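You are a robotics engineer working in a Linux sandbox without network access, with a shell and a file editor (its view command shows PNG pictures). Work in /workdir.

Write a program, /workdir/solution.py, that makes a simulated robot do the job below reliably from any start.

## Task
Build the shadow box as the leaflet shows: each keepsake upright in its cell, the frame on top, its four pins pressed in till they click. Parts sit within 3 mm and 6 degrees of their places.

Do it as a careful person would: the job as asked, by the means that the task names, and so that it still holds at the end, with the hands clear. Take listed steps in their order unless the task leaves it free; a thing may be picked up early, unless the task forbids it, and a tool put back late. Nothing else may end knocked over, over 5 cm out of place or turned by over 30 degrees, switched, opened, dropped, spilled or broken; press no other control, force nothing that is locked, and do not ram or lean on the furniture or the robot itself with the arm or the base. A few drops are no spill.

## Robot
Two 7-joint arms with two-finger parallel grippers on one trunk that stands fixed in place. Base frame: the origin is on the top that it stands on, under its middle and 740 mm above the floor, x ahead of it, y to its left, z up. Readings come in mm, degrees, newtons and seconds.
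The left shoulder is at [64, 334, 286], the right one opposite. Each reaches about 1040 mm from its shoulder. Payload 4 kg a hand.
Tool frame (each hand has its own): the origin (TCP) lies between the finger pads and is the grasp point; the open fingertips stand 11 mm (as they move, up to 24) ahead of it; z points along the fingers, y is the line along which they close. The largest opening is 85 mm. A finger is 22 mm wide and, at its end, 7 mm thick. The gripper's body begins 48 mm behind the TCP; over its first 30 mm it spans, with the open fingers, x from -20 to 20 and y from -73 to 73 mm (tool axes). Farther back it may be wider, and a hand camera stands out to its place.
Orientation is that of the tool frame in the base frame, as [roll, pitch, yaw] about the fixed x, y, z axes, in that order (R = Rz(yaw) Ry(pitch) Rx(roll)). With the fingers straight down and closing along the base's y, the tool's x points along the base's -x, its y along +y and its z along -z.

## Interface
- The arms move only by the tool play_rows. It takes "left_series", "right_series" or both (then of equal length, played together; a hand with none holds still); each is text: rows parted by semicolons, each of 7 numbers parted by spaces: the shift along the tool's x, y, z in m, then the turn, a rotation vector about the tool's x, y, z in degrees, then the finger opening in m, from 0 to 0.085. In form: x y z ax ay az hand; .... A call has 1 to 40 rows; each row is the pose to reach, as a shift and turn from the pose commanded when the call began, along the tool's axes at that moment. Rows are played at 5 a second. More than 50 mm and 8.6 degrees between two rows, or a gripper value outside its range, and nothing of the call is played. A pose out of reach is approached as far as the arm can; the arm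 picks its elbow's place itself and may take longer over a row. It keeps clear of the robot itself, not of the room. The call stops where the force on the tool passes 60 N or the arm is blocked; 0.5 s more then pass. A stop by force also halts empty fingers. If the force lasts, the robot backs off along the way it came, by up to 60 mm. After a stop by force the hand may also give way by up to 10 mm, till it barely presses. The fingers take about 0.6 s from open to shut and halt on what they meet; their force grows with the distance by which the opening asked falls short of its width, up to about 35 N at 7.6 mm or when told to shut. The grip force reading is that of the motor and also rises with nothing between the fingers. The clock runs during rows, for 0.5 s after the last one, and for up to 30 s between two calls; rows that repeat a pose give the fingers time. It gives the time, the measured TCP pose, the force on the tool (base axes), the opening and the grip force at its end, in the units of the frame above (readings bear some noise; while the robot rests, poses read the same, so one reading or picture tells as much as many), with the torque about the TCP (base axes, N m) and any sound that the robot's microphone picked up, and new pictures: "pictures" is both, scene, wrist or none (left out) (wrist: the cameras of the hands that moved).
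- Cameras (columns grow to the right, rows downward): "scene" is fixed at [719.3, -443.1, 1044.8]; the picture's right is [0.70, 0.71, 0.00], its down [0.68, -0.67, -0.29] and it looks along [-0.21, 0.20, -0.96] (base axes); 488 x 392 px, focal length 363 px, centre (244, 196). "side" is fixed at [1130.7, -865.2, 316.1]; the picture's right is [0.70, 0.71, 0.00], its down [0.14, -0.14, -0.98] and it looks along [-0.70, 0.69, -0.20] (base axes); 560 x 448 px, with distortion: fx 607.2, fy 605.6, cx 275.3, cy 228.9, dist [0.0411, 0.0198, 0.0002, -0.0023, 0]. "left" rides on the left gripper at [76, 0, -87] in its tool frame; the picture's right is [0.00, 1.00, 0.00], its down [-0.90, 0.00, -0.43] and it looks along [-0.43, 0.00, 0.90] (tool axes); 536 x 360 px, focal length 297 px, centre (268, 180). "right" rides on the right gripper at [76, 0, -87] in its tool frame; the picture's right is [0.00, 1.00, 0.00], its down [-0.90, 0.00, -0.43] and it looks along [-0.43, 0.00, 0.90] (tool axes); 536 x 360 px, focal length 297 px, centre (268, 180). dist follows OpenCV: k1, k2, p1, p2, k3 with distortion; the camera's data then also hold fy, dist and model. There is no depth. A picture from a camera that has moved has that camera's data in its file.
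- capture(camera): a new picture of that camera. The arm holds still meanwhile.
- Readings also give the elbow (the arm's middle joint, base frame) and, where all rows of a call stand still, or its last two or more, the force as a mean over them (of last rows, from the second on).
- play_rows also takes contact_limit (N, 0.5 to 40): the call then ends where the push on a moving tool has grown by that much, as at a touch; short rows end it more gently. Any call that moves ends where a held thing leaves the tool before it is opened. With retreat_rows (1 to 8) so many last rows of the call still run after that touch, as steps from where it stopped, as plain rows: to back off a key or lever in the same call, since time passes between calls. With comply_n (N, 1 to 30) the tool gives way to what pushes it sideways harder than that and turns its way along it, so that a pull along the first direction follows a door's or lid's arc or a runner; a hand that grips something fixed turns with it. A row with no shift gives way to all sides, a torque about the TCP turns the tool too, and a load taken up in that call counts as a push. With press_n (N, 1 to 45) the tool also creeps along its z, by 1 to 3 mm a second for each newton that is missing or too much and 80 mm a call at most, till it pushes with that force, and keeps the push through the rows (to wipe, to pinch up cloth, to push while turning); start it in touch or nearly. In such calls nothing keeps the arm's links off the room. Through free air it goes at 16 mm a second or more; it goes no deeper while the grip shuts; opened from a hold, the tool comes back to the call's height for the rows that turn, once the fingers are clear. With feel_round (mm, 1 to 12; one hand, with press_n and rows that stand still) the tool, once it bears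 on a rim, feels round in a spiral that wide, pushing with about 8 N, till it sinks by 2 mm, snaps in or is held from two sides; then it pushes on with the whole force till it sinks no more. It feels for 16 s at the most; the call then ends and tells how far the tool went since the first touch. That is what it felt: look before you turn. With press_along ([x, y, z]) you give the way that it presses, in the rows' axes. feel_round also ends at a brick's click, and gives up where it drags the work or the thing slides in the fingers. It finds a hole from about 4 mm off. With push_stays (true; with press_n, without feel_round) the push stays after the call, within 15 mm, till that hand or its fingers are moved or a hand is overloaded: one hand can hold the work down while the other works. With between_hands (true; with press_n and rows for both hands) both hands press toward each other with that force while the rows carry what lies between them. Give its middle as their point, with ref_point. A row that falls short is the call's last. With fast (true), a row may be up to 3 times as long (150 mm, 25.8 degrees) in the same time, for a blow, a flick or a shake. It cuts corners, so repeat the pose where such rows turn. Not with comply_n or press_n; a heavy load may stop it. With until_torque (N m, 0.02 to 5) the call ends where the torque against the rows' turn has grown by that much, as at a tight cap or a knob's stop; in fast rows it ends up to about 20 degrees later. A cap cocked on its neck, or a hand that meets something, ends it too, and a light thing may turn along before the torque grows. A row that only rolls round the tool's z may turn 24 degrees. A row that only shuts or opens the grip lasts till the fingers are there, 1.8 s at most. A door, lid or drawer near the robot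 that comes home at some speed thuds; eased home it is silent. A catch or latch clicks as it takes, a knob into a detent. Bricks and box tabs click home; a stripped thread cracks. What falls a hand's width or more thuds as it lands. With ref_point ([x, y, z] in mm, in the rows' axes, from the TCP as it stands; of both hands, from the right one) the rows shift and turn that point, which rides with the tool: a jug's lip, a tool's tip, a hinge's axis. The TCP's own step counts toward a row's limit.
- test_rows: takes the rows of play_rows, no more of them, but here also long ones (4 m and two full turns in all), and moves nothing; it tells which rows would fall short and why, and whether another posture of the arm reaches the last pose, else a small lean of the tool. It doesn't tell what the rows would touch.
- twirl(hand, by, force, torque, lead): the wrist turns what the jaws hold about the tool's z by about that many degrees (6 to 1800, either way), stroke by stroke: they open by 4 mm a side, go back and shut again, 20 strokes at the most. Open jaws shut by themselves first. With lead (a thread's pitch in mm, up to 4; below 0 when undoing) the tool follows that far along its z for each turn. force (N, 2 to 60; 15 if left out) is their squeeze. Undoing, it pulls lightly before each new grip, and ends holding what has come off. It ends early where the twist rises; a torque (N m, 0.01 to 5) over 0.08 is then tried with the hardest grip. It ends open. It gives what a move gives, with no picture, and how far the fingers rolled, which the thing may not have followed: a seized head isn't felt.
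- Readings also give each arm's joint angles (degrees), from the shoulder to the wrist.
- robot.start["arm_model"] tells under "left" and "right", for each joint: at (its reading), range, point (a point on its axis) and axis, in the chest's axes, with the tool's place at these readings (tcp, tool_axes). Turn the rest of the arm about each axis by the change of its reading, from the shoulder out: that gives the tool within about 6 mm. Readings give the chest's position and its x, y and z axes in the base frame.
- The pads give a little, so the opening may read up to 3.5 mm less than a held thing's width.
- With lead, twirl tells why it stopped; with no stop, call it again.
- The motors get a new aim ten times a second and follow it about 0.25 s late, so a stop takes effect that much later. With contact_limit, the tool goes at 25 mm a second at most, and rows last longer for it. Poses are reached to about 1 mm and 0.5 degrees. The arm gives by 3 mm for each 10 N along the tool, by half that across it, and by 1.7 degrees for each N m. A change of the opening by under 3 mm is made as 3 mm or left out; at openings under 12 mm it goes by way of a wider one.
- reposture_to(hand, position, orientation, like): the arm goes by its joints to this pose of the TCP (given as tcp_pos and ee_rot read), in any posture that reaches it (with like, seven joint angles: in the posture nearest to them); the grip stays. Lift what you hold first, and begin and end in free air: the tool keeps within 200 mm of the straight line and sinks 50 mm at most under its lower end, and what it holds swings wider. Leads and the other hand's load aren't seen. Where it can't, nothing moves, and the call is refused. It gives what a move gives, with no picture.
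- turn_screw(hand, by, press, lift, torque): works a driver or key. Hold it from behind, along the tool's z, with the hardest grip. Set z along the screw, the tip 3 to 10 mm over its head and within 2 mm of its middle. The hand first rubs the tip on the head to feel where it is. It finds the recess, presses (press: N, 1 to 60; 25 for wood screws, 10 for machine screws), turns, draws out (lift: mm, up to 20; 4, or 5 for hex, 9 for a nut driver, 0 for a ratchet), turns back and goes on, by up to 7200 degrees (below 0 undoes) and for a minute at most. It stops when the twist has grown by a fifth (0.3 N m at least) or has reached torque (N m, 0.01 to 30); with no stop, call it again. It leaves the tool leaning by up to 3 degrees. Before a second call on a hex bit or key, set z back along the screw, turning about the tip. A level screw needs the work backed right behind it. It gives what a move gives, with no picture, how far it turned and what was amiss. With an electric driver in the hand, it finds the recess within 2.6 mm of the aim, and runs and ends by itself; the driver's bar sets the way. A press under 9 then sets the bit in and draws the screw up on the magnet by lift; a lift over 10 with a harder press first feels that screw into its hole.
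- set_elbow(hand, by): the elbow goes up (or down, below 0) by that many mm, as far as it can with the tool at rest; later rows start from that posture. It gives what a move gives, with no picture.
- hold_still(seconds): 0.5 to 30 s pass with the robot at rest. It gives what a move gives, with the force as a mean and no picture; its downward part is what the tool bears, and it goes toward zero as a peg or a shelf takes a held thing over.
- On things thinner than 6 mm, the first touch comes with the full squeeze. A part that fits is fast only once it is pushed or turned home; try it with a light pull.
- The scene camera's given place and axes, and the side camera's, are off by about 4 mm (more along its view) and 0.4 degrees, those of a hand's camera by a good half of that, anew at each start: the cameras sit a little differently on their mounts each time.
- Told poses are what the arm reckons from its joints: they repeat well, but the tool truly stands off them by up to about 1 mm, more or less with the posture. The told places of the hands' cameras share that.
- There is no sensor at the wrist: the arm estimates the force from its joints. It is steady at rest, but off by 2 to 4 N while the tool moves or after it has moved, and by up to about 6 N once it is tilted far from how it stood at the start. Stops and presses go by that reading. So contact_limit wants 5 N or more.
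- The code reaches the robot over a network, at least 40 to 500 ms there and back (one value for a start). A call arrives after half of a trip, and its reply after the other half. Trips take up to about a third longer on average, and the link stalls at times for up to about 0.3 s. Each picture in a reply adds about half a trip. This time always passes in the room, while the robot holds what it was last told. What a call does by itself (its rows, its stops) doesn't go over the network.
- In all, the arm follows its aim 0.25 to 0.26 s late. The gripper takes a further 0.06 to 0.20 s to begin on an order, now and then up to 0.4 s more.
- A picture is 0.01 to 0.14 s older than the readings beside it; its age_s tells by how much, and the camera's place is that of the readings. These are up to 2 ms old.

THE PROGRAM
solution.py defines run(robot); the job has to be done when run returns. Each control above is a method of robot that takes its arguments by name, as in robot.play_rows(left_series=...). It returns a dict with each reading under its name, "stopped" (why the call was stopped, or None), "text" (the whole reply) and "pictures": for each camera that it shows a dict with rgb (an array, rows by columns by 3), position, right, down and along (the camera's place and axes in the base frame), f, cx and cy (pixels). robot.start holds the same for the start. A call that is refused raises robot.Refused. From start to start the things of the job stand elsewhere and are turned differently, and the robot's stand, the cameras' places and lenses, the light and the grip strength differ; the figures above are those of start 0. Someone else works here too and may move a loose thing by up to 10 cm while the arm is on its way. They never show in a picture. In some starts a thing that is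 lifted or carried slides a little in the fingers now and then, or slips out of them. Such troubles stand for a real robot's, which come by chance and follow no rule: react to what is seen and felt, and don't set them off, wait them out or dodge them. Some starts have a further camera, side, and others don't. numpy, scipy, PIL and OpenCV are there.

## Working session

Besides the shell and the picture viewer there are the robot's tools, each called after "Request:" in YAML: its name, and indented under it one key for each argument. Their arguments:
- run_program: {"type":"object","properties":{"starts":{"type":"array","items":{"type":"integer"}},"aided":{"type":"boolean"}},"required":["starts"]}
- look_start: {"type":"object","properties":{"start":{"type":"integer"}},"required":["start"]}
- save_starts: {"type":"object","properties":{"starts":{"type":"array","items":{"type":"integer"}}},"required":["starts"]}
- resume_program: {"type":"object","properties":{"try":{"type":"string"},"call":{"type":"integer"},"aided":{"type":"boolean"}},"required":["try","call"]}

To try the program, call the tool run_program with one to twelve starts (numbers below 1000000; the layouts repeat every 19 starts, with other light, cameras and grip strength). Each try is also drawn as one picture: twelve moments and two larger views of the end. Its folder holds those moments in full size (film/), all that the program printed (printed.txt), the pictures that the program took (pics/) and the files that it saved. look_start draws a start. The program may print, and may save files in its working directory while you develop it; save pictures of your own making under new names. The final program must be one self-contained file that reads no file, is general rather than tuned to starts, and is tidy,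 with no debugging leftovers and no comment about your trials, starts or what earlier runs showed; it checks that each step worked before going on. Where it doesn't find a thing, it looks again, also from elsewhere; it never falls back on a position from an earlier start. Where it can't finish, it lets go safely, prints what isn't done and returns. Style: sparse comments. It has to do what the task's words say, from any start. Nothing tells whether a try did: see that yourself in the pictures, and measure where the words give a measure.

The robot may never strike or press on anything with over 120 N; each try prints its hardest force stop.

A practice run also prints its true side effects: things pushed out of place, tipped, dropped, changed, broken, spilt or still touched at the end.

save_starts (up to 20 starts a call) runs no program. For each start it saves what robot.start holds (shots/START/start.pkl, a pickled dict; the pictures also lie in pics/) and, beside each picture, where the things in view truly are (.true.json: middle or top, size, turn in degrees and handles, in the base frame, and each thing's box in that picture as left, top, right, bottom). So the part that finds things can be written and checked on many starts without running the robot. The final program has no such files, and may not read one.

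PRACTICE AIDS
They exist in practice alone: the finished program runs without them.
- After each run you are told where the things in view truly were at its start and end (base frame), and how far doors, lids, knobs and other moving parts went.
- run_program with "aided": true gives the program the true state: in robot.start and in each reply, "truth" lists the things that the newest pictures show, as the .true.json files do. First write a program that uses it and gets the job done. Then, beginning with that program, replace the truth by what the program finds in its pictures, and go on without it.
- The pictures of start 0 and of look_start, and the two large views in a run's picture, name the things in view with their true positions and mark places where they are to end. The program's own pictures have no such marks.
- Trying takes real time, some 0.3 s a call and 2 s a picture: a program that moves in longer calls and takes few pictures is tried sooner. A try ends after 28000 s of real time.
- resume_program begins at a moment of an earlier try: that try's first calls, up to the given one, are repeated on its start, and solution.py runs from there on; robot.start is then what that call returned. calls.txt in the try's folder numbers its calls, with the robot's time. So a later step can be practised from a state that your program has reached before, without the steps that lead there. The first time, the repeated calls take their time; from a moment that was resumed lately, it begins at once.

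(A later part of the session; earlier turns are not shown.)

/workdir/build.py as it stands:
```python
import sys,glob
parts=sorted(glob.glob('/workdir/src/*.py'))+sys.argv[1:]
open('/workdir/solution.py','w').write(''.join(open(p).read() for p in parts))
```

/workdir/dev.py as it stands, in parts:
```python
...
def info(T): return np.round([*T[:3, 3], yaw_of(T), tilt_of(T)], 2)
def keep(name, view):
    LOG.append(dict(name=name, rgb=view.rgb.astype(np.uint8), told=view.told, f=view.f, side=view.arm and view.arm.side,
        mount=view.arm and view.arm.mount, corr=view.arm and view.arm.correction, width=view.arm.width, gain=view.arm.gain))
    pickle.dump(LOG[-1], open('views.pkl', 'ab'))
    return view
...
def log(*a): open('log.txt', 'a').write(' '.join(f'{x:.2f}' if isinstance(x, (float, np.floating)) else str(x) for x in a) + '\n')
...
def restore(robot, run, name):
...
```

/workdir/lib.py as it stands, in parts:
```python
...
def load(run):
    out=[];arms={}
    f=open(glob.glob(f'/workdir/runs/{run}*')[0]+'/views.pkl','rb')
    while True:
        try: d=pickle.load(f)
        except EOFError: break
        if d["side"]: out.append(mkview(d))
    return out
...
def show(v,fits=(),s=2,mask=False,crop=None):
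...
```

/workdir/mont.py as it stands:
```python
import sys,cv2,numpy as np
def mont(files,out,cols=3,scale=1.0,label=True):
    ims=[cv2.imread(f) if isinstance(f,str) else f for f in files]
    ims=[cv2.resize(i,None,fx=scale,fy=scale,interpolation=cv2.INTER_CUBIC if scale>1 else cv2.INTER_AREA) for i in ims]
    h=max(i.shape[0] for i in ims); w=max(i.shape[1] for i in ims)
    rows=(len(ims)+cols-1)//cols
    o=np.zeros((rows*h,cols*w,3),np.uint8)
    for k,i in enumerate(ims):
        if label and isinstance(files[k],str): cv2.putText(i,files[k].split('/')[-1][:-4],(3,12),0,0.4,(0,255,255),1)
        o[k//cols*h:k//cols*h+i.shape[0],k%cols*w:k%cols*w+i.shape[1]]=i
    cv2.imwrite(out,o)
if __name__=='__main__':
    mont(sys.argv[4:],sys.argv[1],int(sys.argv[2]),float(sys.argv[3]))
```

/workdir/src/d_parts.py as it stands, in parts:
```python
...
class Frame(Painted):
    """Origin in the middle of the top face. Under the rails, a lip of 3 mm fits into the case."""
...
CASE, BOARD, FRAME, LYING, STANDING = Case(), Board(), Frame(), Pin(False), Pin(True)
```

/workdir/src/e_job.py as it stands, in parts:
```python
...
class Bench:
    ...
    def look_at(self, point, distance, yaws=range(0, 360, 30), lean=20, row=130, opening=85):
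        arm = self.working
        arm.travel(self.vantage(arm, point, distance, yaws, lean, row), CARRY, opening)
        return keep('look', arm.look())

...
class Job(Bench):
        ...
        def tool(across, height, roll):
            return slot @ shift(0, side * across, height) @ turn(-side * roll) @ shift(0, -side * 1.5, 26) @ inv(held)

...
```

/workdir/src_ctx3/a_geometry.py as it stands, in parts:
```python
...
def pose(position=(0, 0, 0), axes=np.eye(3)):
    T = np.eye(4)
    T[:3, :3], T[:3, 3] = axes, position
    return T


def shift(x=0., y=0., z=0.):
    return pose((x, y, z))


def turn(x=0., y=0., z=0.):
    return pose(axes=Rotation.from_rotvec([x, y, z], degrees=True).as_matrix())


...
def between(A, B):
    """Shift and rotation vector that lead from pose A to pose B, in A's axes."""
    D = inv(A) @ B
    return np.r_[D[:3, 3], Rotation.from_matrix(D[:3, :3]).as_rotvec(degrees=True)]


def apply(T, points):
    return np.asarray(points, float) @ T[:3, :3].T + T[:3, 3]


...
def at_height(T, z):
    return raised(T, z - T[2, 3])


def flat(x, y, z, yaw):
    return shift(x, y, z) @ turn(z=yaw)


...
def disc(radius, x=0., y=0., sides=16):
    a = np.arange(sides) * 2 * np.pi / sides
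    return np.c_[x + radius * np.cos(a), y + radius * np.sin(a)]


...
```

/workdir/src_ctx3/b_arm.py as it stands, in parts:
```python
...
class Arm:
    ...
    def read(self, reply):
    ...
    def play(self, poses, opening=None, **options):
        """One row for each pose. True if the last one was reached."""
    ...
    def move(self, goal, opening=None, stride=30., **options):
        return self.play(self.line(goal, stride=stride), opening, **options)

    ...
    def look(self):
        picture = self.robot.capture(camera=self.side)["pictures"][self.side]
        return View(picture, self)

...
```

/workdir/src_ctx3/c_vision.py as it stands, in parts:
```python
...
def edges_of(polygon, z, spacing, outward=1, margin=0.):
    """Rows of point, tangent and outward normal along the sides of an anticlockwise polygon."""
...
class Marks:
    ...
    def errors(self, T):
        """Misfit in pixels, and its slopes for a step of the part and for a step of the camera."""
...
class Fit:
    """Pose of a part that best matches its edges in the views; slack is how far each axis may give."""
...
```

View /workdir/v/a.png

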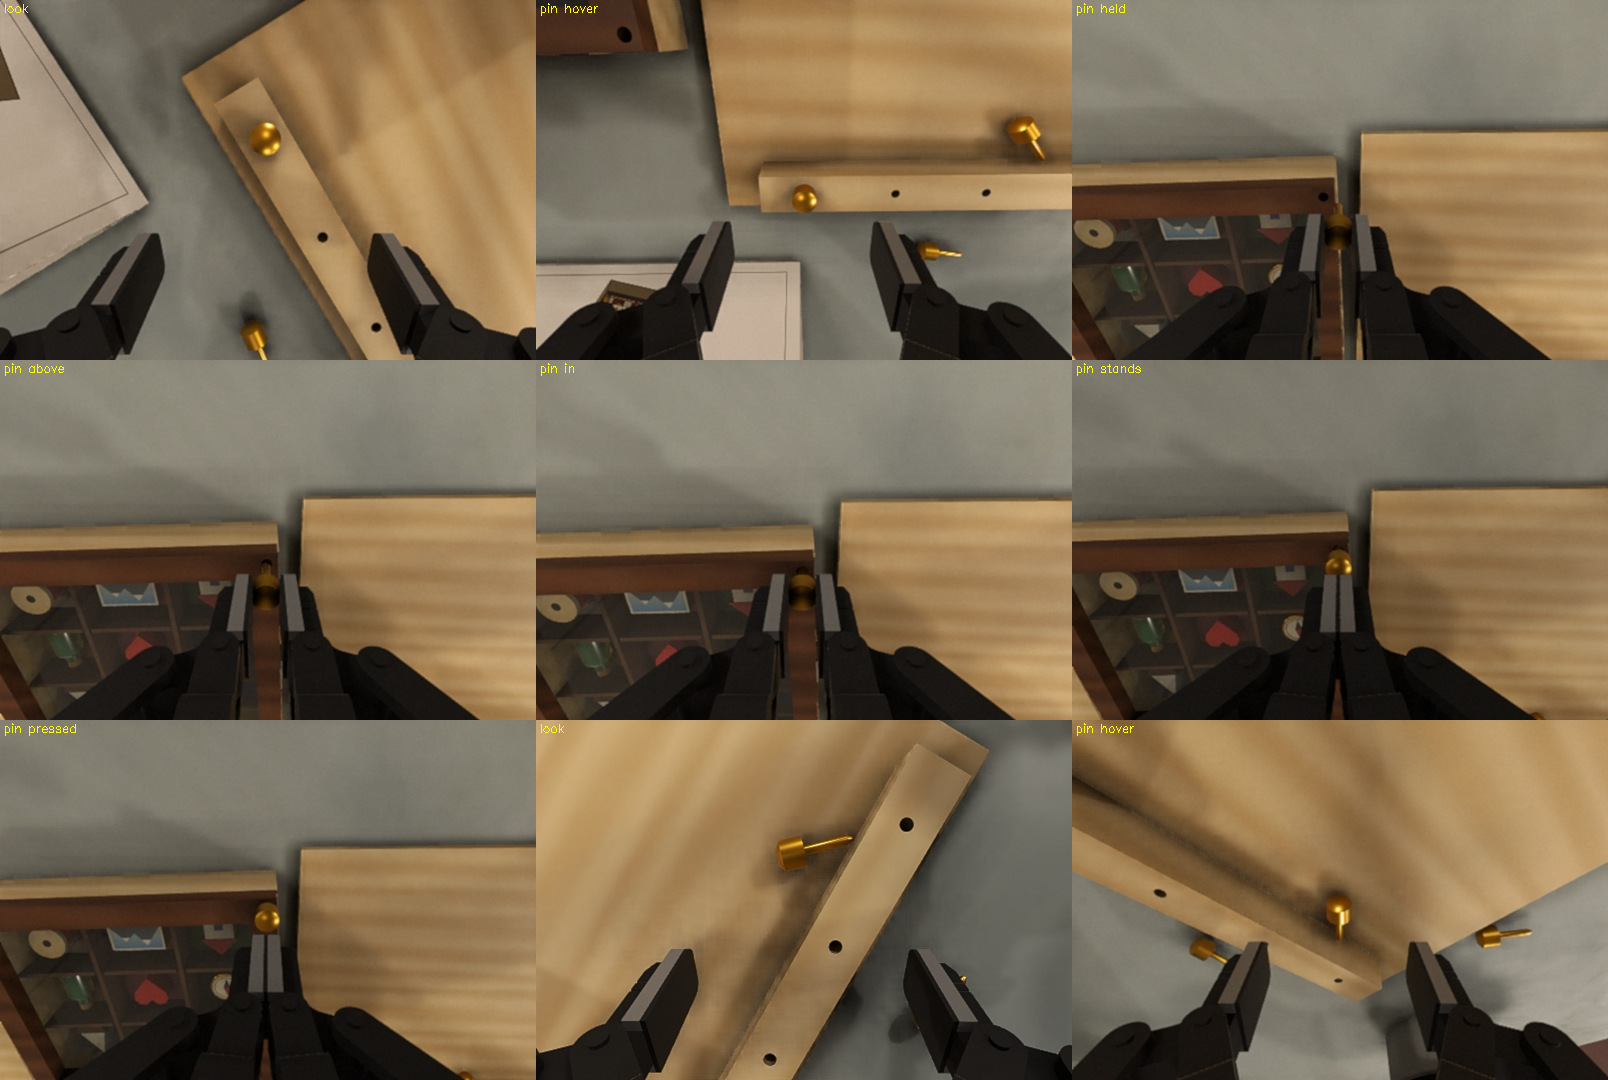

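```bash
cd /workdir
grep right runs/031_start17/trace.txt | sed 's/\] F .* w /] w /; s/rot \[[^]]*\]//' | cut -c1-130 | awk 'NR<7 || NR>20'; python3 - <<'E'
import pickle
s=pickle.load(open('/workdir/shots/17/start.pkl','rb')); print(s['arm_model']['right']['range'])
E
tail -5 runs/031_start17/calls.txt | cut -c1-200; grep -n "" runs/031_start17/calls.txt | sed -n '494,506p' | cut -c1-150
```

```text
860.9 right at [ 329.6 -179.8  334.8]  q [ -73.3   17.9 -130.3  113.9   32.6   69.2  -66.5] w 85.3 []
862.0 right at [ 329.8 -179.4  334.6]  q [ -73.1   17.7 -129.9  113.6   32.3   69.3  -66.1] w 85.3 ['left_mean force: [-1.45, -0.9
866.7 right at [282.3 -18.   52.8]  q [ -84.   -42.9 -137.8  116.4  -14.1   30.7  -79.9] w 85.3 []
870.8 right at [325.5 -42.   89.2]  q [-103.   -37.1 -132.3  113.5  -37.9   46.2  -97.5] w 60.0 []
872.4 right at [325.5 -41.6  79.6]  q [-103.8  -38.4 -133.1  113.5  -39.1   45.7  -96.4] w 18.0 []
874.0 right at [324.7 -41.7  57.9]  q [-106.1  -40.2 -136.7  114.6  -41.    42.1  -95. ] w 18.0 []
910.5 right at [ 330.2 -179.7  329.8]  q [ -94.3   13.3 -142.4  114.8   25.6   63.9  -56.9] w 0.0 []
913.8 right at [ 228.3 -680.7  348.6]  q [-112.7   45.3 -102.7   85.2   44.9  102.4  -52.9] w 0.0 []
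934.5 right at [ 330.4 -180.8  329.1]  q [ -93.    13.1 -141.2  114.6   25.8   64.3  -57.4] w 0.0 []
938.4 right at [208.2 -79.8  63.9]  q [-118.2  -30.7 -145.1  135.8  -60.2   40.7  -22.5] w 60.3 []
939.6 right at [207.9 -80.1  56.2]  q [-118.9  -32.2 -145.8  136.   -62.3   40.2  -19.8] w 18.0 []
941.1 right at [208.4 -80.   34.1]  q [-120.7  -36.3 -147.7  136.7  -69.3   38.9  -12.4] w 18.0 []
942.5 right at [208.7 -80.   34.3]  q [-120.7  -36.3 -147.7  136.7  -69.3   38.9  -12.4] w 12.8 ['left_mean force: [-2.12, -1.7, 0
944.0 right at [207.9 -80.   50. ]  q [-119.9  -33.2 -146.9  136.3  -64.2   39.5  -17.7] w 12.8 []
946.0 right at [286.7 -90.5  99.8]  q [-140.   -30.1 -148.5  128.4  -56.6   53.1   20.2] w 4.1 ['stopped in row 8 (right hand): th
[[-175.0, 175.0], [-126.0, 126.0], [-175.0, 175.0], [2.0, 145.0], [-175.0, 175.0], [-117.0, 117.0], [-175.0, 175.0]]
527 939.6 s play_rows
528 941.1 s play_rows
529 942.5 s play_rows
530 944.0 s play_rows
531 946.0 s play_rows
494:494 877.4 s play_rows
495:495 879.7 s play_rows
496:496 879.8 s capture
497:497 881.4 s play_rows
498:498 881.5 s capture
499:499 884.7 s play_rows
500:500 884.7 s capture
501:501 886.1 s play_rows
502:502 888.1 s play_rows
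503:503 889.4 s play_rows
504:504 889.4 s capture
505:505 894.4 s play_rows
506:506 897.8 s play_rows
```

```bash
cd /workdir && cat > exp.py <<'E'
def run(robot):
    job = restore(robot, '030_start17', 'frame'); R, L = job.right, job.left
    R.read(robot.start); R.aim = R.at; R.opening = 0
    top = R.aim
    R.move(at_height(top, 99), stride=4)
    for z in list(np.arange(98, 84, -1.)) + list(np.arange(84, 69, -1.5)):
        R.play([at_height(top, z)] * 3)
        log(z, R.at[:3, 3], R.reply['right_mean force'], R.width, [l for l in R.reply['text'].split('\n') if 'sound' in l or 'click' in l or 'stopped' in l], [k for k in R.reply if 'sound' in k])
    R.move(top, stride=4)
    keep('a', R.look())
    job.height = 48
    job.look_at(np.array([401, -283, 50.]), 125, [90], -25)
    job.look_at(np.array([401, -283, 50.]), 125, [90], 20)
E
python3 build.py dev.py exp.py
```

```text
(no output)
```

Request:
resume_program:
  try: "031_start17"
  call: 504

```text
start 17: the program ran to its end; ended at 926 s after 31 calls; force stops 0; side effects: none; picture: runs/032_start17/film.png
truly, at the start (base frame, mm): keepsake case middle [505.0, -192.0, 18.0], turned 0.0 degrees; lighthouse tile middle [253.0, -196.0, 19.0], turned -2.0 degrees; star tile middle [337.0, -118.0, 17.0], turned 1.0 degrees; boat tile middle [179.0, -303.0, 18.0], turned -32.0 degrees; compass tile middle [167.0, -120.0, 17.0], turned 0.0 degrees; heart tile middle [363.0, -261.0, 18.0], turned 90.0 degrees; bottle tile middle [252.0, -119.0, 18.0], turned -1.0 degrees; house tile middle [254.0, -273.0, 18.0], turned 2.0 degrees; photo tile middle [338.0, -195.0, 17.0], turned -2.0 degrees; spool tile middle [108.0, -211.0, 17.0], turned 157.0 degrees; long divider middle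 [746.0, -339.0, 17.0], turned 0.0 degrees; short divider middle [746.0, -273.0, 17.0], turned 0.0 degrees; long divider middle [746.0, -306.0, 17.0], turned 0.0 degrees; short divider middle [746.0, -240.0, 17.0], turned 0.0 degrees; glazed frame middle [742.0, -107.0, 20.0], turned -22.0 degrees; corner pin middle [197.0, -68.0, 14.0], turned -136.0 degrees
truly, at the end (base frame, mm): keepsake case middle [491.0, -198.0, 18.0], turned 2.0 degrees; lighthouse tile middle [429.0, -150.0, 17.0], turned 2.0 degrees; star tile middle [490.0, -147.0, 15.0], turned 2.0 degrees; boat tile middle [547.0, -145.0, 16.0], turned 3.0 degrees; compass tile middle [432.0, -201.0, 15.0], turned 2.0 degrees; heart tile middle [492.0, -198.0, 16.0], turned 2.0 degrees; bottle tile middle [550.0, -196.0, 16.0], turned 2.0 degrees; house tile middle [435.0, -250.0, 16.0], turned 2.0 degrees; photo tile middle [493.0, -249.0, 15.0], turned 2.0 degrees; spool tile middle [552.0, -246.0, 18.0], turned 0.0 degrees; long divider middle [492.0, -223.0, 19.0], turned 2.0 degrees; short divider middle [520.0, -196.0, 19.0], turned 92.0 degrees; long divider middle [490.0, -173.0, 19.0], turned -177.0 degrees; short divider middle [461.0, -199.0, 19.0], turned 92.0 degrees; glazed frame middle [491.0, -199.0, 41.0], turned 2.0 degrees; corner pin middle [196.0, -68.0, 15.0], turned -136.0 degrees
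```

```bash
cd /workdir && cut -c1-220 runs/032_start17/log.txt; cat runs/032_start17/printed.txt; rm -f v/a.png; cat > t5.py <<'E'
from lib import *
vs=load('032_start17')
mont([show(v,s=3,crop=(190,70,350,230)) for v in vs],'v/a.png',3)
E
python3 t5.py
```

```text
98.00 [ 401.  -283.5   98.4] [-0.24, -0.6, -0.24] 0.00 [] []
97.00 [ 401.  -283.5   97.3] [-0.06, 0.69, 0.43] 0.00 [] []
96.00 [ 401.1 -283.4   96.5] [-0.78, 0.01, 0.29] 0.00 [] []
95.00 [ 401.3 -283.3   96.4] [-0.81, 0.34, 2.67] 0.00 [] []
94.00 [ 401.7 -283.3   96.3] [-1.09, -0.21, 4.76] 0.00 [] []
93.00 [ 401.5 -283.9   95.9] [-1.12, -0.14, 6.55] 0.00 [] []
92.00 [ 401.6 -283.2   94.9] [0.17, -0.08, 9.3] 0.00 [] []
91.00 [ 401.3 -283.8   93.3] [0.42, -0.84, 5.05] 0.00 [] []
90.00 [ 401.7 -284.    92.4] [0.9, 0.3, 5.51] 0.00 [] []
89.00 [ 400.9 -283.5   91.2] [-0.36, 0.17, 4.32] 0.00 [] []
88.00 [ 401.6 -283.6   90.5] [-1.37, -0.74, 4.81] 0.00 [] []
87.00 [ 401.  -283.4   90.1] [-1.85, -0.43, 8.05] 0.00 [] []
86.00 [ 401.2 -283.1   89.8] [-0.63, -0.93, 8.76] 0.00 [] []
85.00 [ 401.2 -283.1   88.9] [-1.83, -0.44, 9.71] 0.00 [] []
84.00 [ 401.5 -283.    88.7] [-1.82, -0.33, 11.31] 0.00 [] []
82.50 [ 401.  -283.1   88.3] [-1.99, 0.57, 14.33] 0.00 [] []
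81.00 [ 401.2 -283.2   87.6] [-2.8, 0.0, 17.9] 0.00 [] []
79.50 [ 401.2 -283.2   87.2] [-2.48, 1.01, 19.57] 0.00 [] []
78.00 [ 400.9 -283.    83.8] [-2.21, 1.24, 16.23] 0.00 [] []
76.50 [ 401.2 -282.9   82.6] [-3.91, 0.11, 15.08] 0.00 [] []
75.00 [ 401.1 -282.8   82.5] [-3.67, -0.43, 20.34] 0.00 [] []
73.50 [ 401.2 -282.8   82.4] [-6.32, -0.02, 23.92] 0.00 [] []
72.00 [ 401.2 -282.8   82.4] [-5.11, -0.13, 27.99] 0.00 [] []
70.50 [ 401.3 -282.9   82.4] [-5.69, -0.12, 30.69] 0.00 [] []
```

View /workdir/v/a.png

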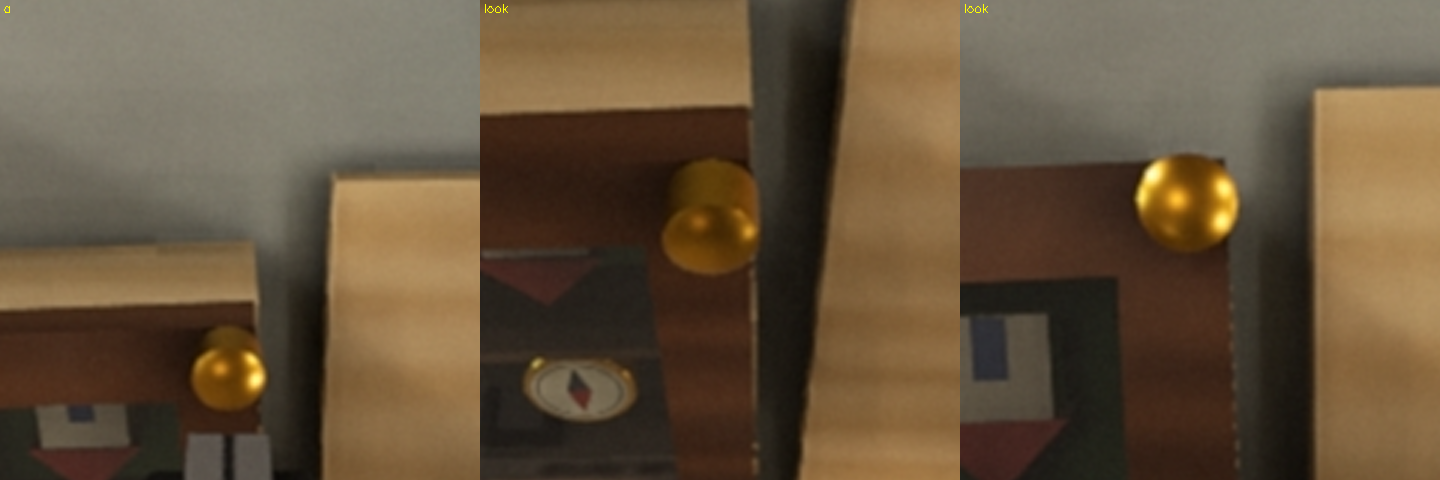

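```bash
cd /workdir && sed 's/rot \[[^]]*\] q \[[^]]*\]//' runs/032_start17/trace.txt | cut -c1-260 | sed -n '17,27p'; grep -il "click" runs/*/trace.txt runs/*/printed.txt runs/*/log.txt | head; grep -h -o -i "[^']*\(micro\|thud\|heard\)[^']*" runs/*/trace.txt | sort | uniq -c | head
```

```text
908.2 right at [ 401.5 -283.    88.7]  F [-1.9 -0.3 11.3] w 0.0 ['left_mean force: [-1.42, -1.03, -1.01]', 'right_mean force: [-1.82, -0.33, 11.31]']
909.4 right at [ 401.  -283.1   88.3]  F [-2.   0.5 14.2] w 0.0 ['left_mean force: [-1.41, -1.02, -1.0]', 'right_mean force: [-1.99, 0.57, 14.33]']
910.5 right at [ 401.2 -283.2   87.6]  F [-2.7  0.  18.3] w 0.0 ['left_mean force: [-1.44, -1.02, -1.0]', 'right_mean force: [-2.8, 0.0, 17.9]']
911.7 right at [ 401.2 -283.2   87.2]  F [-2.1  1.1 19.6] w 0.0 ['left_mean force: [-1.44, -1.01, -0.98]', 'right_mean force: [-2.48, 1.01, 19.57]']
912.8 right at [ 400.9 -283.    83.8]  F [-2.   1.  15.3] w 0.0 ['left_mean force: [-1.45, -1.01, -0.96]', 'right_mean force: [-2.21, 1.24, 16.23]', 'heard: snap']
914.0 right at [ 401.2 -282.9   82.6]  F [-3.8  0.1 15.1] w 0.0 ['left_mean force: [-1.46, -0.99, -0.95]', 'right_mean force: [-3.91, 0.11, 15.08]']
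915.1 right at [ 401.1 -282.8   82.5]  F [-3.6 -0.5 20.3] w 0.0 ['left_mean force: [-1.48, -0.96, -0.96]', 'right_mean force: [-3.67, -0.43, 20.34]']
916.3 right at [ 401.2 -282.8   82.4]  F [-6.2  0.  23.9] w 0.0 ['left_mean force: [-1.49, -0.96, -0.94]', 'right_mean force: [-6.32, -0.02, 23.92]']
917.4 right at [ 401.2 -282.8   82.4]  F [-5.1 -0.2 28.1] w 0.0 ['left_mean force: [-1.48, -0.91, -0.96]', 'right_mean force: [-5.11, -0.13, 27.99]']
918.6 right at [ 401.3 -282.9   82.4]  F [-5.7 -0.1 30.8] w 0.0 ['left_mean force: [-1.45, -0.93, -0.97]', 'right_mean force: [-5.69, -0.12, 30.69]']
921.4 right at [ 401.  -283.2  113.6]  F [ 1.  -0.9 -0.8] w 0.0 []
      1 heard: snap
      1 heard: thud, thud
```

```bash
cd /workdir
rm -f v/a.png; cat > t5.py <<'E'
from lib import *
vs=load('031_start17')
v=vs[3]; print(v.name)
C=flat(490.8,-197.5,47.4,2.24)
class Hole(Painted):
    colour=Frame.colour
    def __init__(s,r): s.e=edges_of(disc(r,sides=16),0,9,-1)
    def outline(s,eye,reach): return s.e
H=C@shift(-93,-81)
print(H[:3,3])
for r in (2,2.25,2.5,2.75):
    h=Fit(Hole(r),[v],H,[3,3,.01,.01,.01,.01],(4,3,2,2)); print(r,h.pose[:3,3],h.share,np.mean(h.marks[0].errors(h.pose)[0]))
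h=Fit(Hole(2.25),[v],H,[3,3,.01,.01,.01,.01],(4,3,2,2))
f=Fit(FRAME,[v],C,[3,3,.7,.05,.05,2]); print(info(f.pose),apply(f.pose,(-93,-81,0)))
P=v.tool@shift(0,0,25.8)@turn(x=180)
p=Fit(LYING,[v],P,[1,.4,.5,1,2,.1],(6,3,2,2)); print(between(P,p.pose),p.share)
w=load('030_start17')[-4]
h2=Fit(Hole(2.25),[w],C@shift(93,81),[3,3,.01,.01,.01,.01],(4,3,2,2)); print(between(C,h2.pose))
mont([show(v,[h,p],s=8,crop=(230,175,300,255)),show(v,[f],s=8,crop=(200,160,270,240)),show(vs[4],s=8,crop=(230,175,300,255))],'v/a.png',3)
E
python3 t5.py
```

```text
pin held
[ 401.04 -282.07   47.4 ]
2 [ 401.37 -283.93   47.4 ] 0.4375 1.0555554388005983
2.25 [ 401.43 -283.68   47.4 ] 0.5714286 0.5950961656805661
2.5 [ 401.38 -283.4    47.4 ] 1.0 0.22807629759417403
2.75 [ 401.4  -283.24   47.4 ] 1.0 -0.1345950742566064
[ 490.85 -198.55   47.34    2.32    0.  ] [ 401.21 -283.25   47.35]
[ 1.17  0.1  -0.61  0.31  1.61  0.  ] 0.73766893
[93.18 81.27  0.    0.   -0.    0.  ]
```

View /workdir/v/a.png

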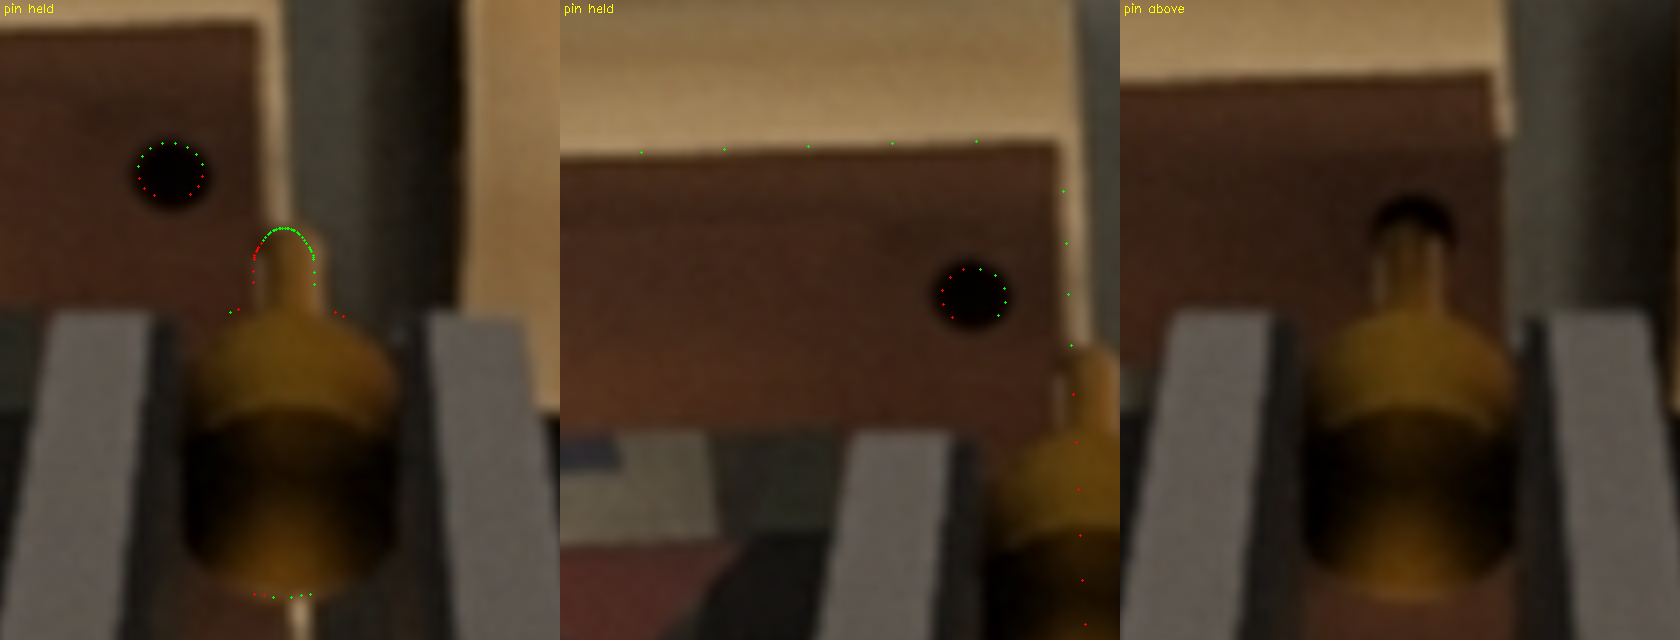

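```bash
cd /workdir && cat src/d_parts.py | sed -n '1,140p' && sed -n '/^def lathed/,/^def star_point/p' src/d_parts.py
```

```text
# ---------------------------------------------------------------- the kit

RIM = 36.
FLOOR = 6.
HOLES = rectangle(186, 162)
GROOVE_X, GROOVE_Y = 29.5, 25.5
LONG, SHORT, RACK_TOP = 181, 157, 30.
BENCH = (40, 960, -460, 160)
WALL = 32.
BOARD_TOP, BAR_TOP = 8., 31.
CELLS = [shift(x, y, FLOOR + 2.5 - RIM) for y in (51, 0, -51) for x in (-59, 0, 59)]
Grasp = namedtuple("Grasp", "pose width cost")


class Part:
    """The tone falls across the outline, going outward; blocks hide what lies behind them."""
    contrast, blocks = 14., []

    def edge(self, deep, inner, outer):
        return self.tone(inner) - self.tone(outer)


class Painted(Part):
    contrast, colour, probes = 10., None, []

    def tone(self, rgb):
        return 60 * alike(rgb, self.colour, 1.3)

    def edge(self, deep, inner, outer):
        return norm(inner - outer, axis=-1) * np.minimum(1, 1.5 * alike(deep, self.colour, 1.5))

    def likeness(self, views, T):
        """How well the part's colours lie where this pose puts them."""
        scores = []
        for view, (paint, points) in product(views, self.probes):
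            colours, seen = view.colours(apply(T, points))
            if seen.mean() > 0.3:
                scores.append(alike(colours[seen], paint, 1.5).mean())
        return np.mean(scores) if scores else 0.


class Case(Part):
    """Origin in the middle of the rim's top."""
    rim = np.vstack([edges_of(rectangle(198, 174), 0, 4, 1, 3), edges_of(rectangle(174, 150), 0, 4, -1, 3)])
    holes = np.vstack([edges_of(disc(2.25, x, y, 12), 0, 9, -1) for x, y in HOLES])
    colour = (198, 163, 110)

    def outline(self, eye, reach):
        rim = self.rim[~facing(self.rim, eye) | (eye[2] > 1e3)]
        return np.vstack([rim, self.holes]) if reach < 4 else rim

    def tone(self, rgb):
        return rgb @ np.float32([1, 0, -0.35])

    def balance(self, views, T):
        """Factors on red, green and blue that give the rim its true colour."""
        points = apply(T, edges_of(rectangle(189, 165), 0, 4, 1, 12)[:, :3])
        colours = np.vstack([colours[seen] for colours, seen in (view.colours(points) for view in views)])
        return np.float32(self.colour / np.median(colours, 0))


class Divider(Part):
    """Origin in the middle of the top edge; shows is how much of its height can be seen."""

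    def __init__(self, length, shows=26.):
        self.length = length
        self.body = np.vstack([prism(rectangle(length, 3), -shows, -2.5), lifted(rectangle(length - 5, 3), 0)])

    def outline(self, eye, reach):
        return silhouette(self.body, eye, 4)

    def tone(self, rgb):
        return -np.minimum(rgb[..., 1], 120)


def standing_dividers(view, box):
    """Length and pose of each divider whose face shows in a slanted view."""
    strip, found, lines = Divider(140, 18), [], []
    for guess in search(strip, [view], box, RACK_TOP, 1.5, range(-90, 90, 2), 40):
        if any(abs(between(T, guess)[1]) < 7 and apart(T, guess) < 100 for T in lines):
            continue
        lines.append(guess)
        fit = max((Fit(strip, [view], guess @ shift(y=y), [1, 10, .1, .1, .1, 3]) for y in (-6, 0, 6)),
                  key=lambda f: f.count)
        s = np.arange(-160, 160, 0.5)
        green = sample(view.rgb[..., 1], view.project(apply(fit.pose, np.c_[s, 0 * s, 0 * s - 5]))[None])[0]
        dark = np.uint8(green < np.median(green[np.abs(s) < 60]) + 25)
        runs = label(cv2.morphologyEx(dark[None], cv2.MORPH_CLOSE, np.ones((1, 21)))[0])[0]
        span = s[(runs == runs[len(s) // 2]) & (runs > 0)]
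        for length in (LONG, SHORT):
            if fit.share > 0.6 and abs(len(span) / 2 - length) < 8:
                whole = Fit(Divider(length, 18), [view], fit.pose @ shift(span.mean()), [3, 2, .1, .1, .1, 1], (4, 2, 2))
                if whole.share > 0.7 and all(apart(whole.pose, T) > 10 for _, T in found):
                    found.append((length, whole.pose))
    return found


class Tile(Painted):
    """Origin in the middle of the plate's top, y toward the top of the keepsake.

    Each hold gives the way the jaws close (0 along x, 90 along y), the grip's middle in x and y,
    the keepsake's width there and the fingertips' height over the plate. The first is the firmest.
    """
    plate = prism(rectangle(54, 46), -2.5, 0)

    def __init__(self, name, colour, height, holds, shape, faces):
        self.name, self.colour, self.height = name, colour, height
        self.grasps = []
        for (rank, (way, x, y, width, tip)), flip, lean in product(enumerate(holds), (0, 180), range(-40, 41, 10)):
            over = max(tip, 2.5 + 8 * abs(np.sin(np.radians(lean))))
            G = shift(x, y, over) @ pointing(90 + way + flip, lean) @ shift(z=-fingertip(width))
            self.grasps.append(Grasp(G, width, rank + (lean / 20) ** 2))
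        self.shape = np.array(shape, float)
        self.blocks = [prism(self.shape, 0, height)]
        self.probes = [(paint, lifted(inside(polygon), z)) for paint, z, polygon in faces]

    def outline(self, eye, reach):
        return silhouette(self.plate, eye)

    def match(self, views, guess, slack, reaches=(8, 4, 2, 2)):
        fit = Fit(self, views, guess, slack, reaches)
        ways = [(self.likeness(views, T), T) for T in (fit.pose, fit.pose @ turn(z=180))]
        fit.likeness, fit.pose = max(ways, key=lambda way: way[0])
        fit.score = fit.likeness * min(fit.share, fit.count / (30 * len(views)))
        return fit

    def spot(self, view, box, levels, size, slack):
        """Best match in the box, starting from level poses at the given heights."""
        guesses = [T for z in levels for T in search(self, [view], box, z, size, range(0, 180, 6), 2)]
        return max((self.match([view], T @ turn(z=a), slack) for T in guesses for a in (0, 90)), key=lambda f: f.score)


def fall(cell, grasp, width):
    """How far above the floor a tile must be let go for the opened fingers to stay clear of the walls."""
    corners = apply(grasp, finger_corners(width + 4))
    over_wall = apply(cell, corners[(np.abs(corners[:, :2]) > [27.2, 23.2]).any(1)])
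    tops = np.where((np.abs(over_wall[:, :2]) > [86, 74]).any(1), 0, WALL - RIM)
    return max(0, (tops - over_wall[:, 2]).max() + 0.5)
def lathed(*rings):
    return np.vstack([lifted(disc(radius, sides=20), z) for radius, z in rings])


class Pin(Part):
    """Origin under the middle of the head, z toward its dome. Of a standing pin only the head shows."""
    contrast = 5.
    head = lathed((6.5, 0), (6.5, 9.5), (5.2, 11), (2.5, 12))
    shaft = lathed((1.9, 0), (1.9, -16), (1.3, -18), (0.5, -19))

    def __init__(self, standing):
        self.standing = standing
        self.bodies = [self.head] if standing else [self.head, self.shaft]

    def outline(self, eye, reach):
        head = silhouette(self.head, eye, 1.5)
        if self.standing:
            return head
        return np.vstack([beside(head, self.shaft, eye), beside(silhouette(self.shaft, eye, 0.8), self.head, eye)])

    def tone(self, rgb):
        return np.minimum(0.55 * rgb[..., 1] - rgb[..., 2], 18)

    def overlap(self, view, brass, T):
        """How well the pin at this pose covers the brass that shows round it."""
        drawn, near = np.zeros((2, *brass.shape), np.uint8)
        for body in self.bodies:
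            cv2.fillConvexPoly(drawn, np.int32(16 * cv2.convexHull(np.float32(view.project(apply(T, body))))), 1, shift=4)
        cv2.fillConvexPoly(near, view.hull(T[:3, 3] + prism(disc(20), -6, 6)), 1)
        return (drawn & brass).sum() / max(((drawn & view.free) | (near & brass)).sum(), 1)


def pin_grasps(standing, inserting):
    """Grasps in the axes of a pin. One that lies is inserted from a grasp that leans toward its tip."""
    def fingers(along, across, yaw, lean, width):
        clearance = 0.8 + 8 * abs(np.sin(np.radians(lean)))
        tips = shift(0, 0, clearance + 0.7) if standing else inv(lying((0, 0, 6.5), 0)) @ shift(along, across, clearance)
        return tips @ pointing(yaw, lean) @ shift(z=-fingertip(width))

    if standing:
        return [Grasp(fingers(0, 0, yaw, lean, 13), 13, abs(lean) / 15) for yaw, lean in product(range(0, 360, 30), (0, -10, -20, 10))]
    if inserting:
        return [Grasp(fingers(along, 0, 0, -18, 13), 13, abs(along) / 3) for along in (0, -2, 2, 4)]
    leans = (0, 10, -10, 20, -20)
    return ([Grasp(fingers(along, 0, yaw, lean, 13), 13, abs(along) / 4 + abs(lean) / 10)
             for along, yaw, lean in product((0, 4, -4, 8, -8), (0, 180), leans)]
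            + [Grasp(fingers(9, across, yaw, lean, 31), 31, 3 + abs(across) / 4 + abs(lean) / 10)
               for across, yaw, lean in product((0, 4, -4, 6, -6), (90, 270), leans)])


def heading_of(pin):
    return np.degrees(np.arctan2(-pin[1, 2], -pin[0, 2]))


def lying(point, heading):
    """Pose of a pin with the middle of its head at the point and its tip toward the heading; x is up."""
    return flat(*point, heading) @ turn(y=-90) @ shift(z=-5.5)


def brass_in(view):
    brass = np.uint8(LYING.tone(view.rgb * view.gain) > 6)
    return cv2.morphologyEx(brass, cv2.MORPH_CLOSE, np.ones((3, 3))) & view.free


def pins_in(view, box, level):
    """Fits of the pins that show in the box, the best first; level gives the height of what is under a point."""
    brass = brass_in(view)
    depth = cv2.distanceTransform(brass, cv2.DIST_L2, 5)
    blobs, count = label(brass)
    found = []
    for row, column in maximum_position(cv2.GaussianBlur(depth, (0, 0), 1.5), blobs, range(1, count + 1)):
        uv = np.array([column, row])
        low, high = view.point_at(uv, level(view.point_at(uv, 12)) + 6.5), view.point_at(uv, BAR_TOP + 6)
        radius = depth[row, column] * apply(inv(view.pose), low)[2] / view.f
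        if not (2.8 < radius < 11 and box[0] < low[0] < box[1] and box[2] < low[1] < box[3]):
            continue
        guess = max((lying(low, heading) for heading in range(0, 360, 15)), key=lambda T: LYING.overlap(view, brass, T))
        ways, fits = [(LYING, guess, [.3, 3, 3, 10, 1, .1])], []
        if level(high) == BAR_TOP:
            ways.append((STANDING, shift(*high[:2], BAR_TOP), [3, 3, .3, .1, .1, .1]))
        for pin, T, slack in ways:
            fit = Fit(pin, [view], T, slack, (4, 3, 2, 2))
            fit.part, fit.score = pin, pin.overlap(view, brass, fit.pose)
            fits.append(fit)
        found.append(max(fits, key=lambda f: f.score))
    return sorted((fit for fit in found if fit.score > 0.4), key=lambda f: -f.score)


def star_point(k):
```

```bash
cd /workdir && grep -E "^[a-z]+$|in hand|seen|seated|located" runs/022_start17/log.txt | cut -c1-110 | head -70; grep -E "down" runs/022_start17/log.txt | cut -c1-120 | head -5
```

```text
  in hand [-1.8   0.03 -0.01  0.    0.   -0.01] 0.94
  in hand [-0.03  0.03 -0.    0.    0.    0.02] 0.97
  in hand [-1.76  0.1  -0.01  0.    0.    0.01] 0.89
  in hand [-2.66 -0.05 -0.   -0.    0.    0.07] 0.64
  in hand [-1.9  -0.04 -0.   -0.    0.    0.07] 0.71
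lighthouse
  located [ 253.02 -196.37    8.1    -2.19    1.19] 0.68
  seen [ 252.06 -195.65   11.98   -2.35    0.12] 0.89 0.92 0.97
  in hand [ 0.04  1.33 -2.53  1.41  1.43  1.1 ] 0.98 43.00 0.40
  seated [-0.31 -0.98 -0.07 -0.02 -0.   -0.88] 0.34 0.95 0.15
star
  located [ 337.53 -118.03    8.06    0.19    0.26] 0.49
  seen [315.   -96.32   9.5    0.33   0.68] 0.85 0.89 0.95
  seen [315.1  -96.59   9.38   0.42   0.2 ] 0.90 0.91 0.99
  in hand [ 0.04  3.83 -4.77  4.83  1.04  0.53] 1.00 42.00 0.46
  seated [-0.   -0.72 -0.01 -0.    0.   -0.11] 0.06 0.57 0.24
boat
  located [ 178.95 -304.25    8.09  -31.48    1.13] 0.80
  seen [ 178.27 -303.52   11.74  -32.18    0.13] 0.95 0.98 0.97
  in hand [-0.74  0.15  0.97 -1.11 -3.21 -0.72] 0.82 36.00 0.64
  seated [ 0.24 -1.41 -0.02 -0.01  0.   -0.02] 0.23 0.93 0.39
compass
  located [ 166.17 -119.93    7.45   -0.71    1.91] 0.35
  seen [ 166.   -119.84   11.81   -0.38    0.5 ] 0.78 0.78 1.00
  in hand [0.08 0.37 0.8  0.23 0.21 0.07] 0.98 40.32 0.24
  seated [ 0.52 -0.81  0.37 -0.03 -0.01  0.27] 0.44 0.82 0.40
heart
  located [ 364.84 -261.42    9.61   90.28    0.24] 0.84
  seen [ 355.82 -261.57   10.48  -86.13   13.02] 0.52 0.59 0.89
  seen [ 362.8  -261.44   11.48   92.96    2.02] 0.88 0.91 0.97
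  seen [ 355.46 -262.02    9.14  -85.56   14.27] 0.49 0.61 0.81
  seen [ 362.44 -261.27   12.26   92.78    2.48] 0.83 0.87 0.95
  seen [ 354.46 -261.97    6.72  -84.47   14.41] 0.53 0.60 0.88
  in hand [-0.36 -5.8   2.61  1.02 -0.08  2.13] 0.12 5.85 0.20
  in hand [-0.19 -1.38  5.39 -0.16  1.3  -6.14] 0.23 11.71 0.12
  in hand [-0.18 -1.21 -1.17  0.43  0.09 -2.47] 0.22 11.17 0.15
  in hand [-0.16 -3.85  0.23  0.01 -2.3   1.07] 0.42 22.77 0.32
  in hand [-0.34 -4.69  0.7  -1.31 -3.2   0.18] 0.48 27.16 0.33
  in hand [ 0.05 -4.25  0.86 -0.9  -2.47  0.34] 0.37 20.49 0.16
  located [ 488.07 -161.73   10.54 -177.57    1.07] 0.36
  seen [ 485.85 -178.17    0.8     2.49    2.41] 0.30 0.56 0.54
  seen [ 487.05 -151.6    18.47   91.49    2.2 ] 0.32 0.46 0.70
  seen [ 479.48 -163.91   34.17 -177.87    2.26] 0.92 0.92 1.00
  seen [ 479.62 -163.8    36.1  -177.7     1.61] 0.77 0.77 1.00
  in hand [ 0.4   1.15 -1.05  3.25 -0.06  6.39] 0.98 42.00 0.41
  seated [-0.26  0.13 -0.16  0.02  0.01  0.13] 0.23 0.86 0.18
bottle
  located [ 250.17 -119.4     8.13   -1.36    1.22] 0.67
  seen [ 251.4  -118.63   10.27   -1.15    3.86] 0.70 0.85 0.82
  in hand [-0.31 -0.26 -0.23  2.38 -0.71  0.28] 0.98 40.00 0.66
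  seated [ 0.44 -0.71  0.05 -0.   -0.   -0.38] 0.13 0.79 0.19
house
  located [ 252.81 -274.21    8.02    2.23    1.03] 0.59
  seen [ 253.06 -272.64   11.76    1.47    0.71] 0.96 0.96 1.00
  in hand [ 0.07  0.77 -0.19  1.74  0.89  0.06] 1.00 40.00 0.48
  seated [ 1.01  0.98 -0.06  0.01 -0.01 -0.12] 0.40 0.89 0.30
photo
  located [ 337.14 -195.61    8.34   -2.1     0.18] 0.85
  seen [ 335.92 -194.96   10.17   -2.01    1.68] 0.98 0.98 1.00
  in hand [-0.54 -0.11  1.02 -0.02  1.75  0.38] 0.97 33.00 0.83
  in hand [-0.    0.05  0.51  0.02  1.51 -0.12] 0.97 33.00 0.83
  seated [ 0.49 -0.39 -0.03 -0.   -0.01 -0.4 ] 0.24 0.74 0.14
spool
  located [ 107.69 -211.5     8.18  155.93    1.17] 0.72
  seen [ 109.01 -212.44    8.26  -22.58   10.44] 0.93 0.94 0.98
  seen [ 109.05 -212.35    8.25  -22.53   10.37] 0.95 0.95 1.00
  in hand [ 0.03  1.9  -1.73  3.35  0.16  0.23] 1.00 41.00 0.54
  in hand [-0.09  0.17  0.45  2.8  -0.79  4.91] 1.00 42.00 0.48
  in hand [-0.02 -0.22  0.29  0.18  0.23  0.34] 1.00 42.00 0.41
  in hand [-0.    0.15  0.01  0.44 -0.09 -0.06] 1.00 41.00 0.37
   down t 78.90 at [ 480.2 -166.5   43.3] err [ 0.11  0.13 -0.93  0.02  0.04 -0.04] F [ 0.2 -1.1  2.9] w 2.90  
   down t 108.80 at [ 480.9 -216.8   43.2] err [ 1.17 -0.16 -0.5  -0.11  0.08 -0.  ] F [-0.3  0.   0.6] w 2.90  
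   down t 140.40 at [ 512.4 -191.    43.2] err [-0.25  0.34 -0.9  -0.11  0.12 -0.16] F [-2.4  1.   3.5] w 2.90  
   down t 170.60 at [ 454.5 -194.    43.1] err [ 0.11  0.74 -0.73  0.    0.13  0.07] F [-1.7  0.4  2.4] w 2.90  
   down 0 t 219.80 at [ 420.7 -145.1   40.3] err [-0.78 -0.06  0.54 -0.06  0.12 -0.02] F [-1.  -1.5 -0.6] w 17.10  
```

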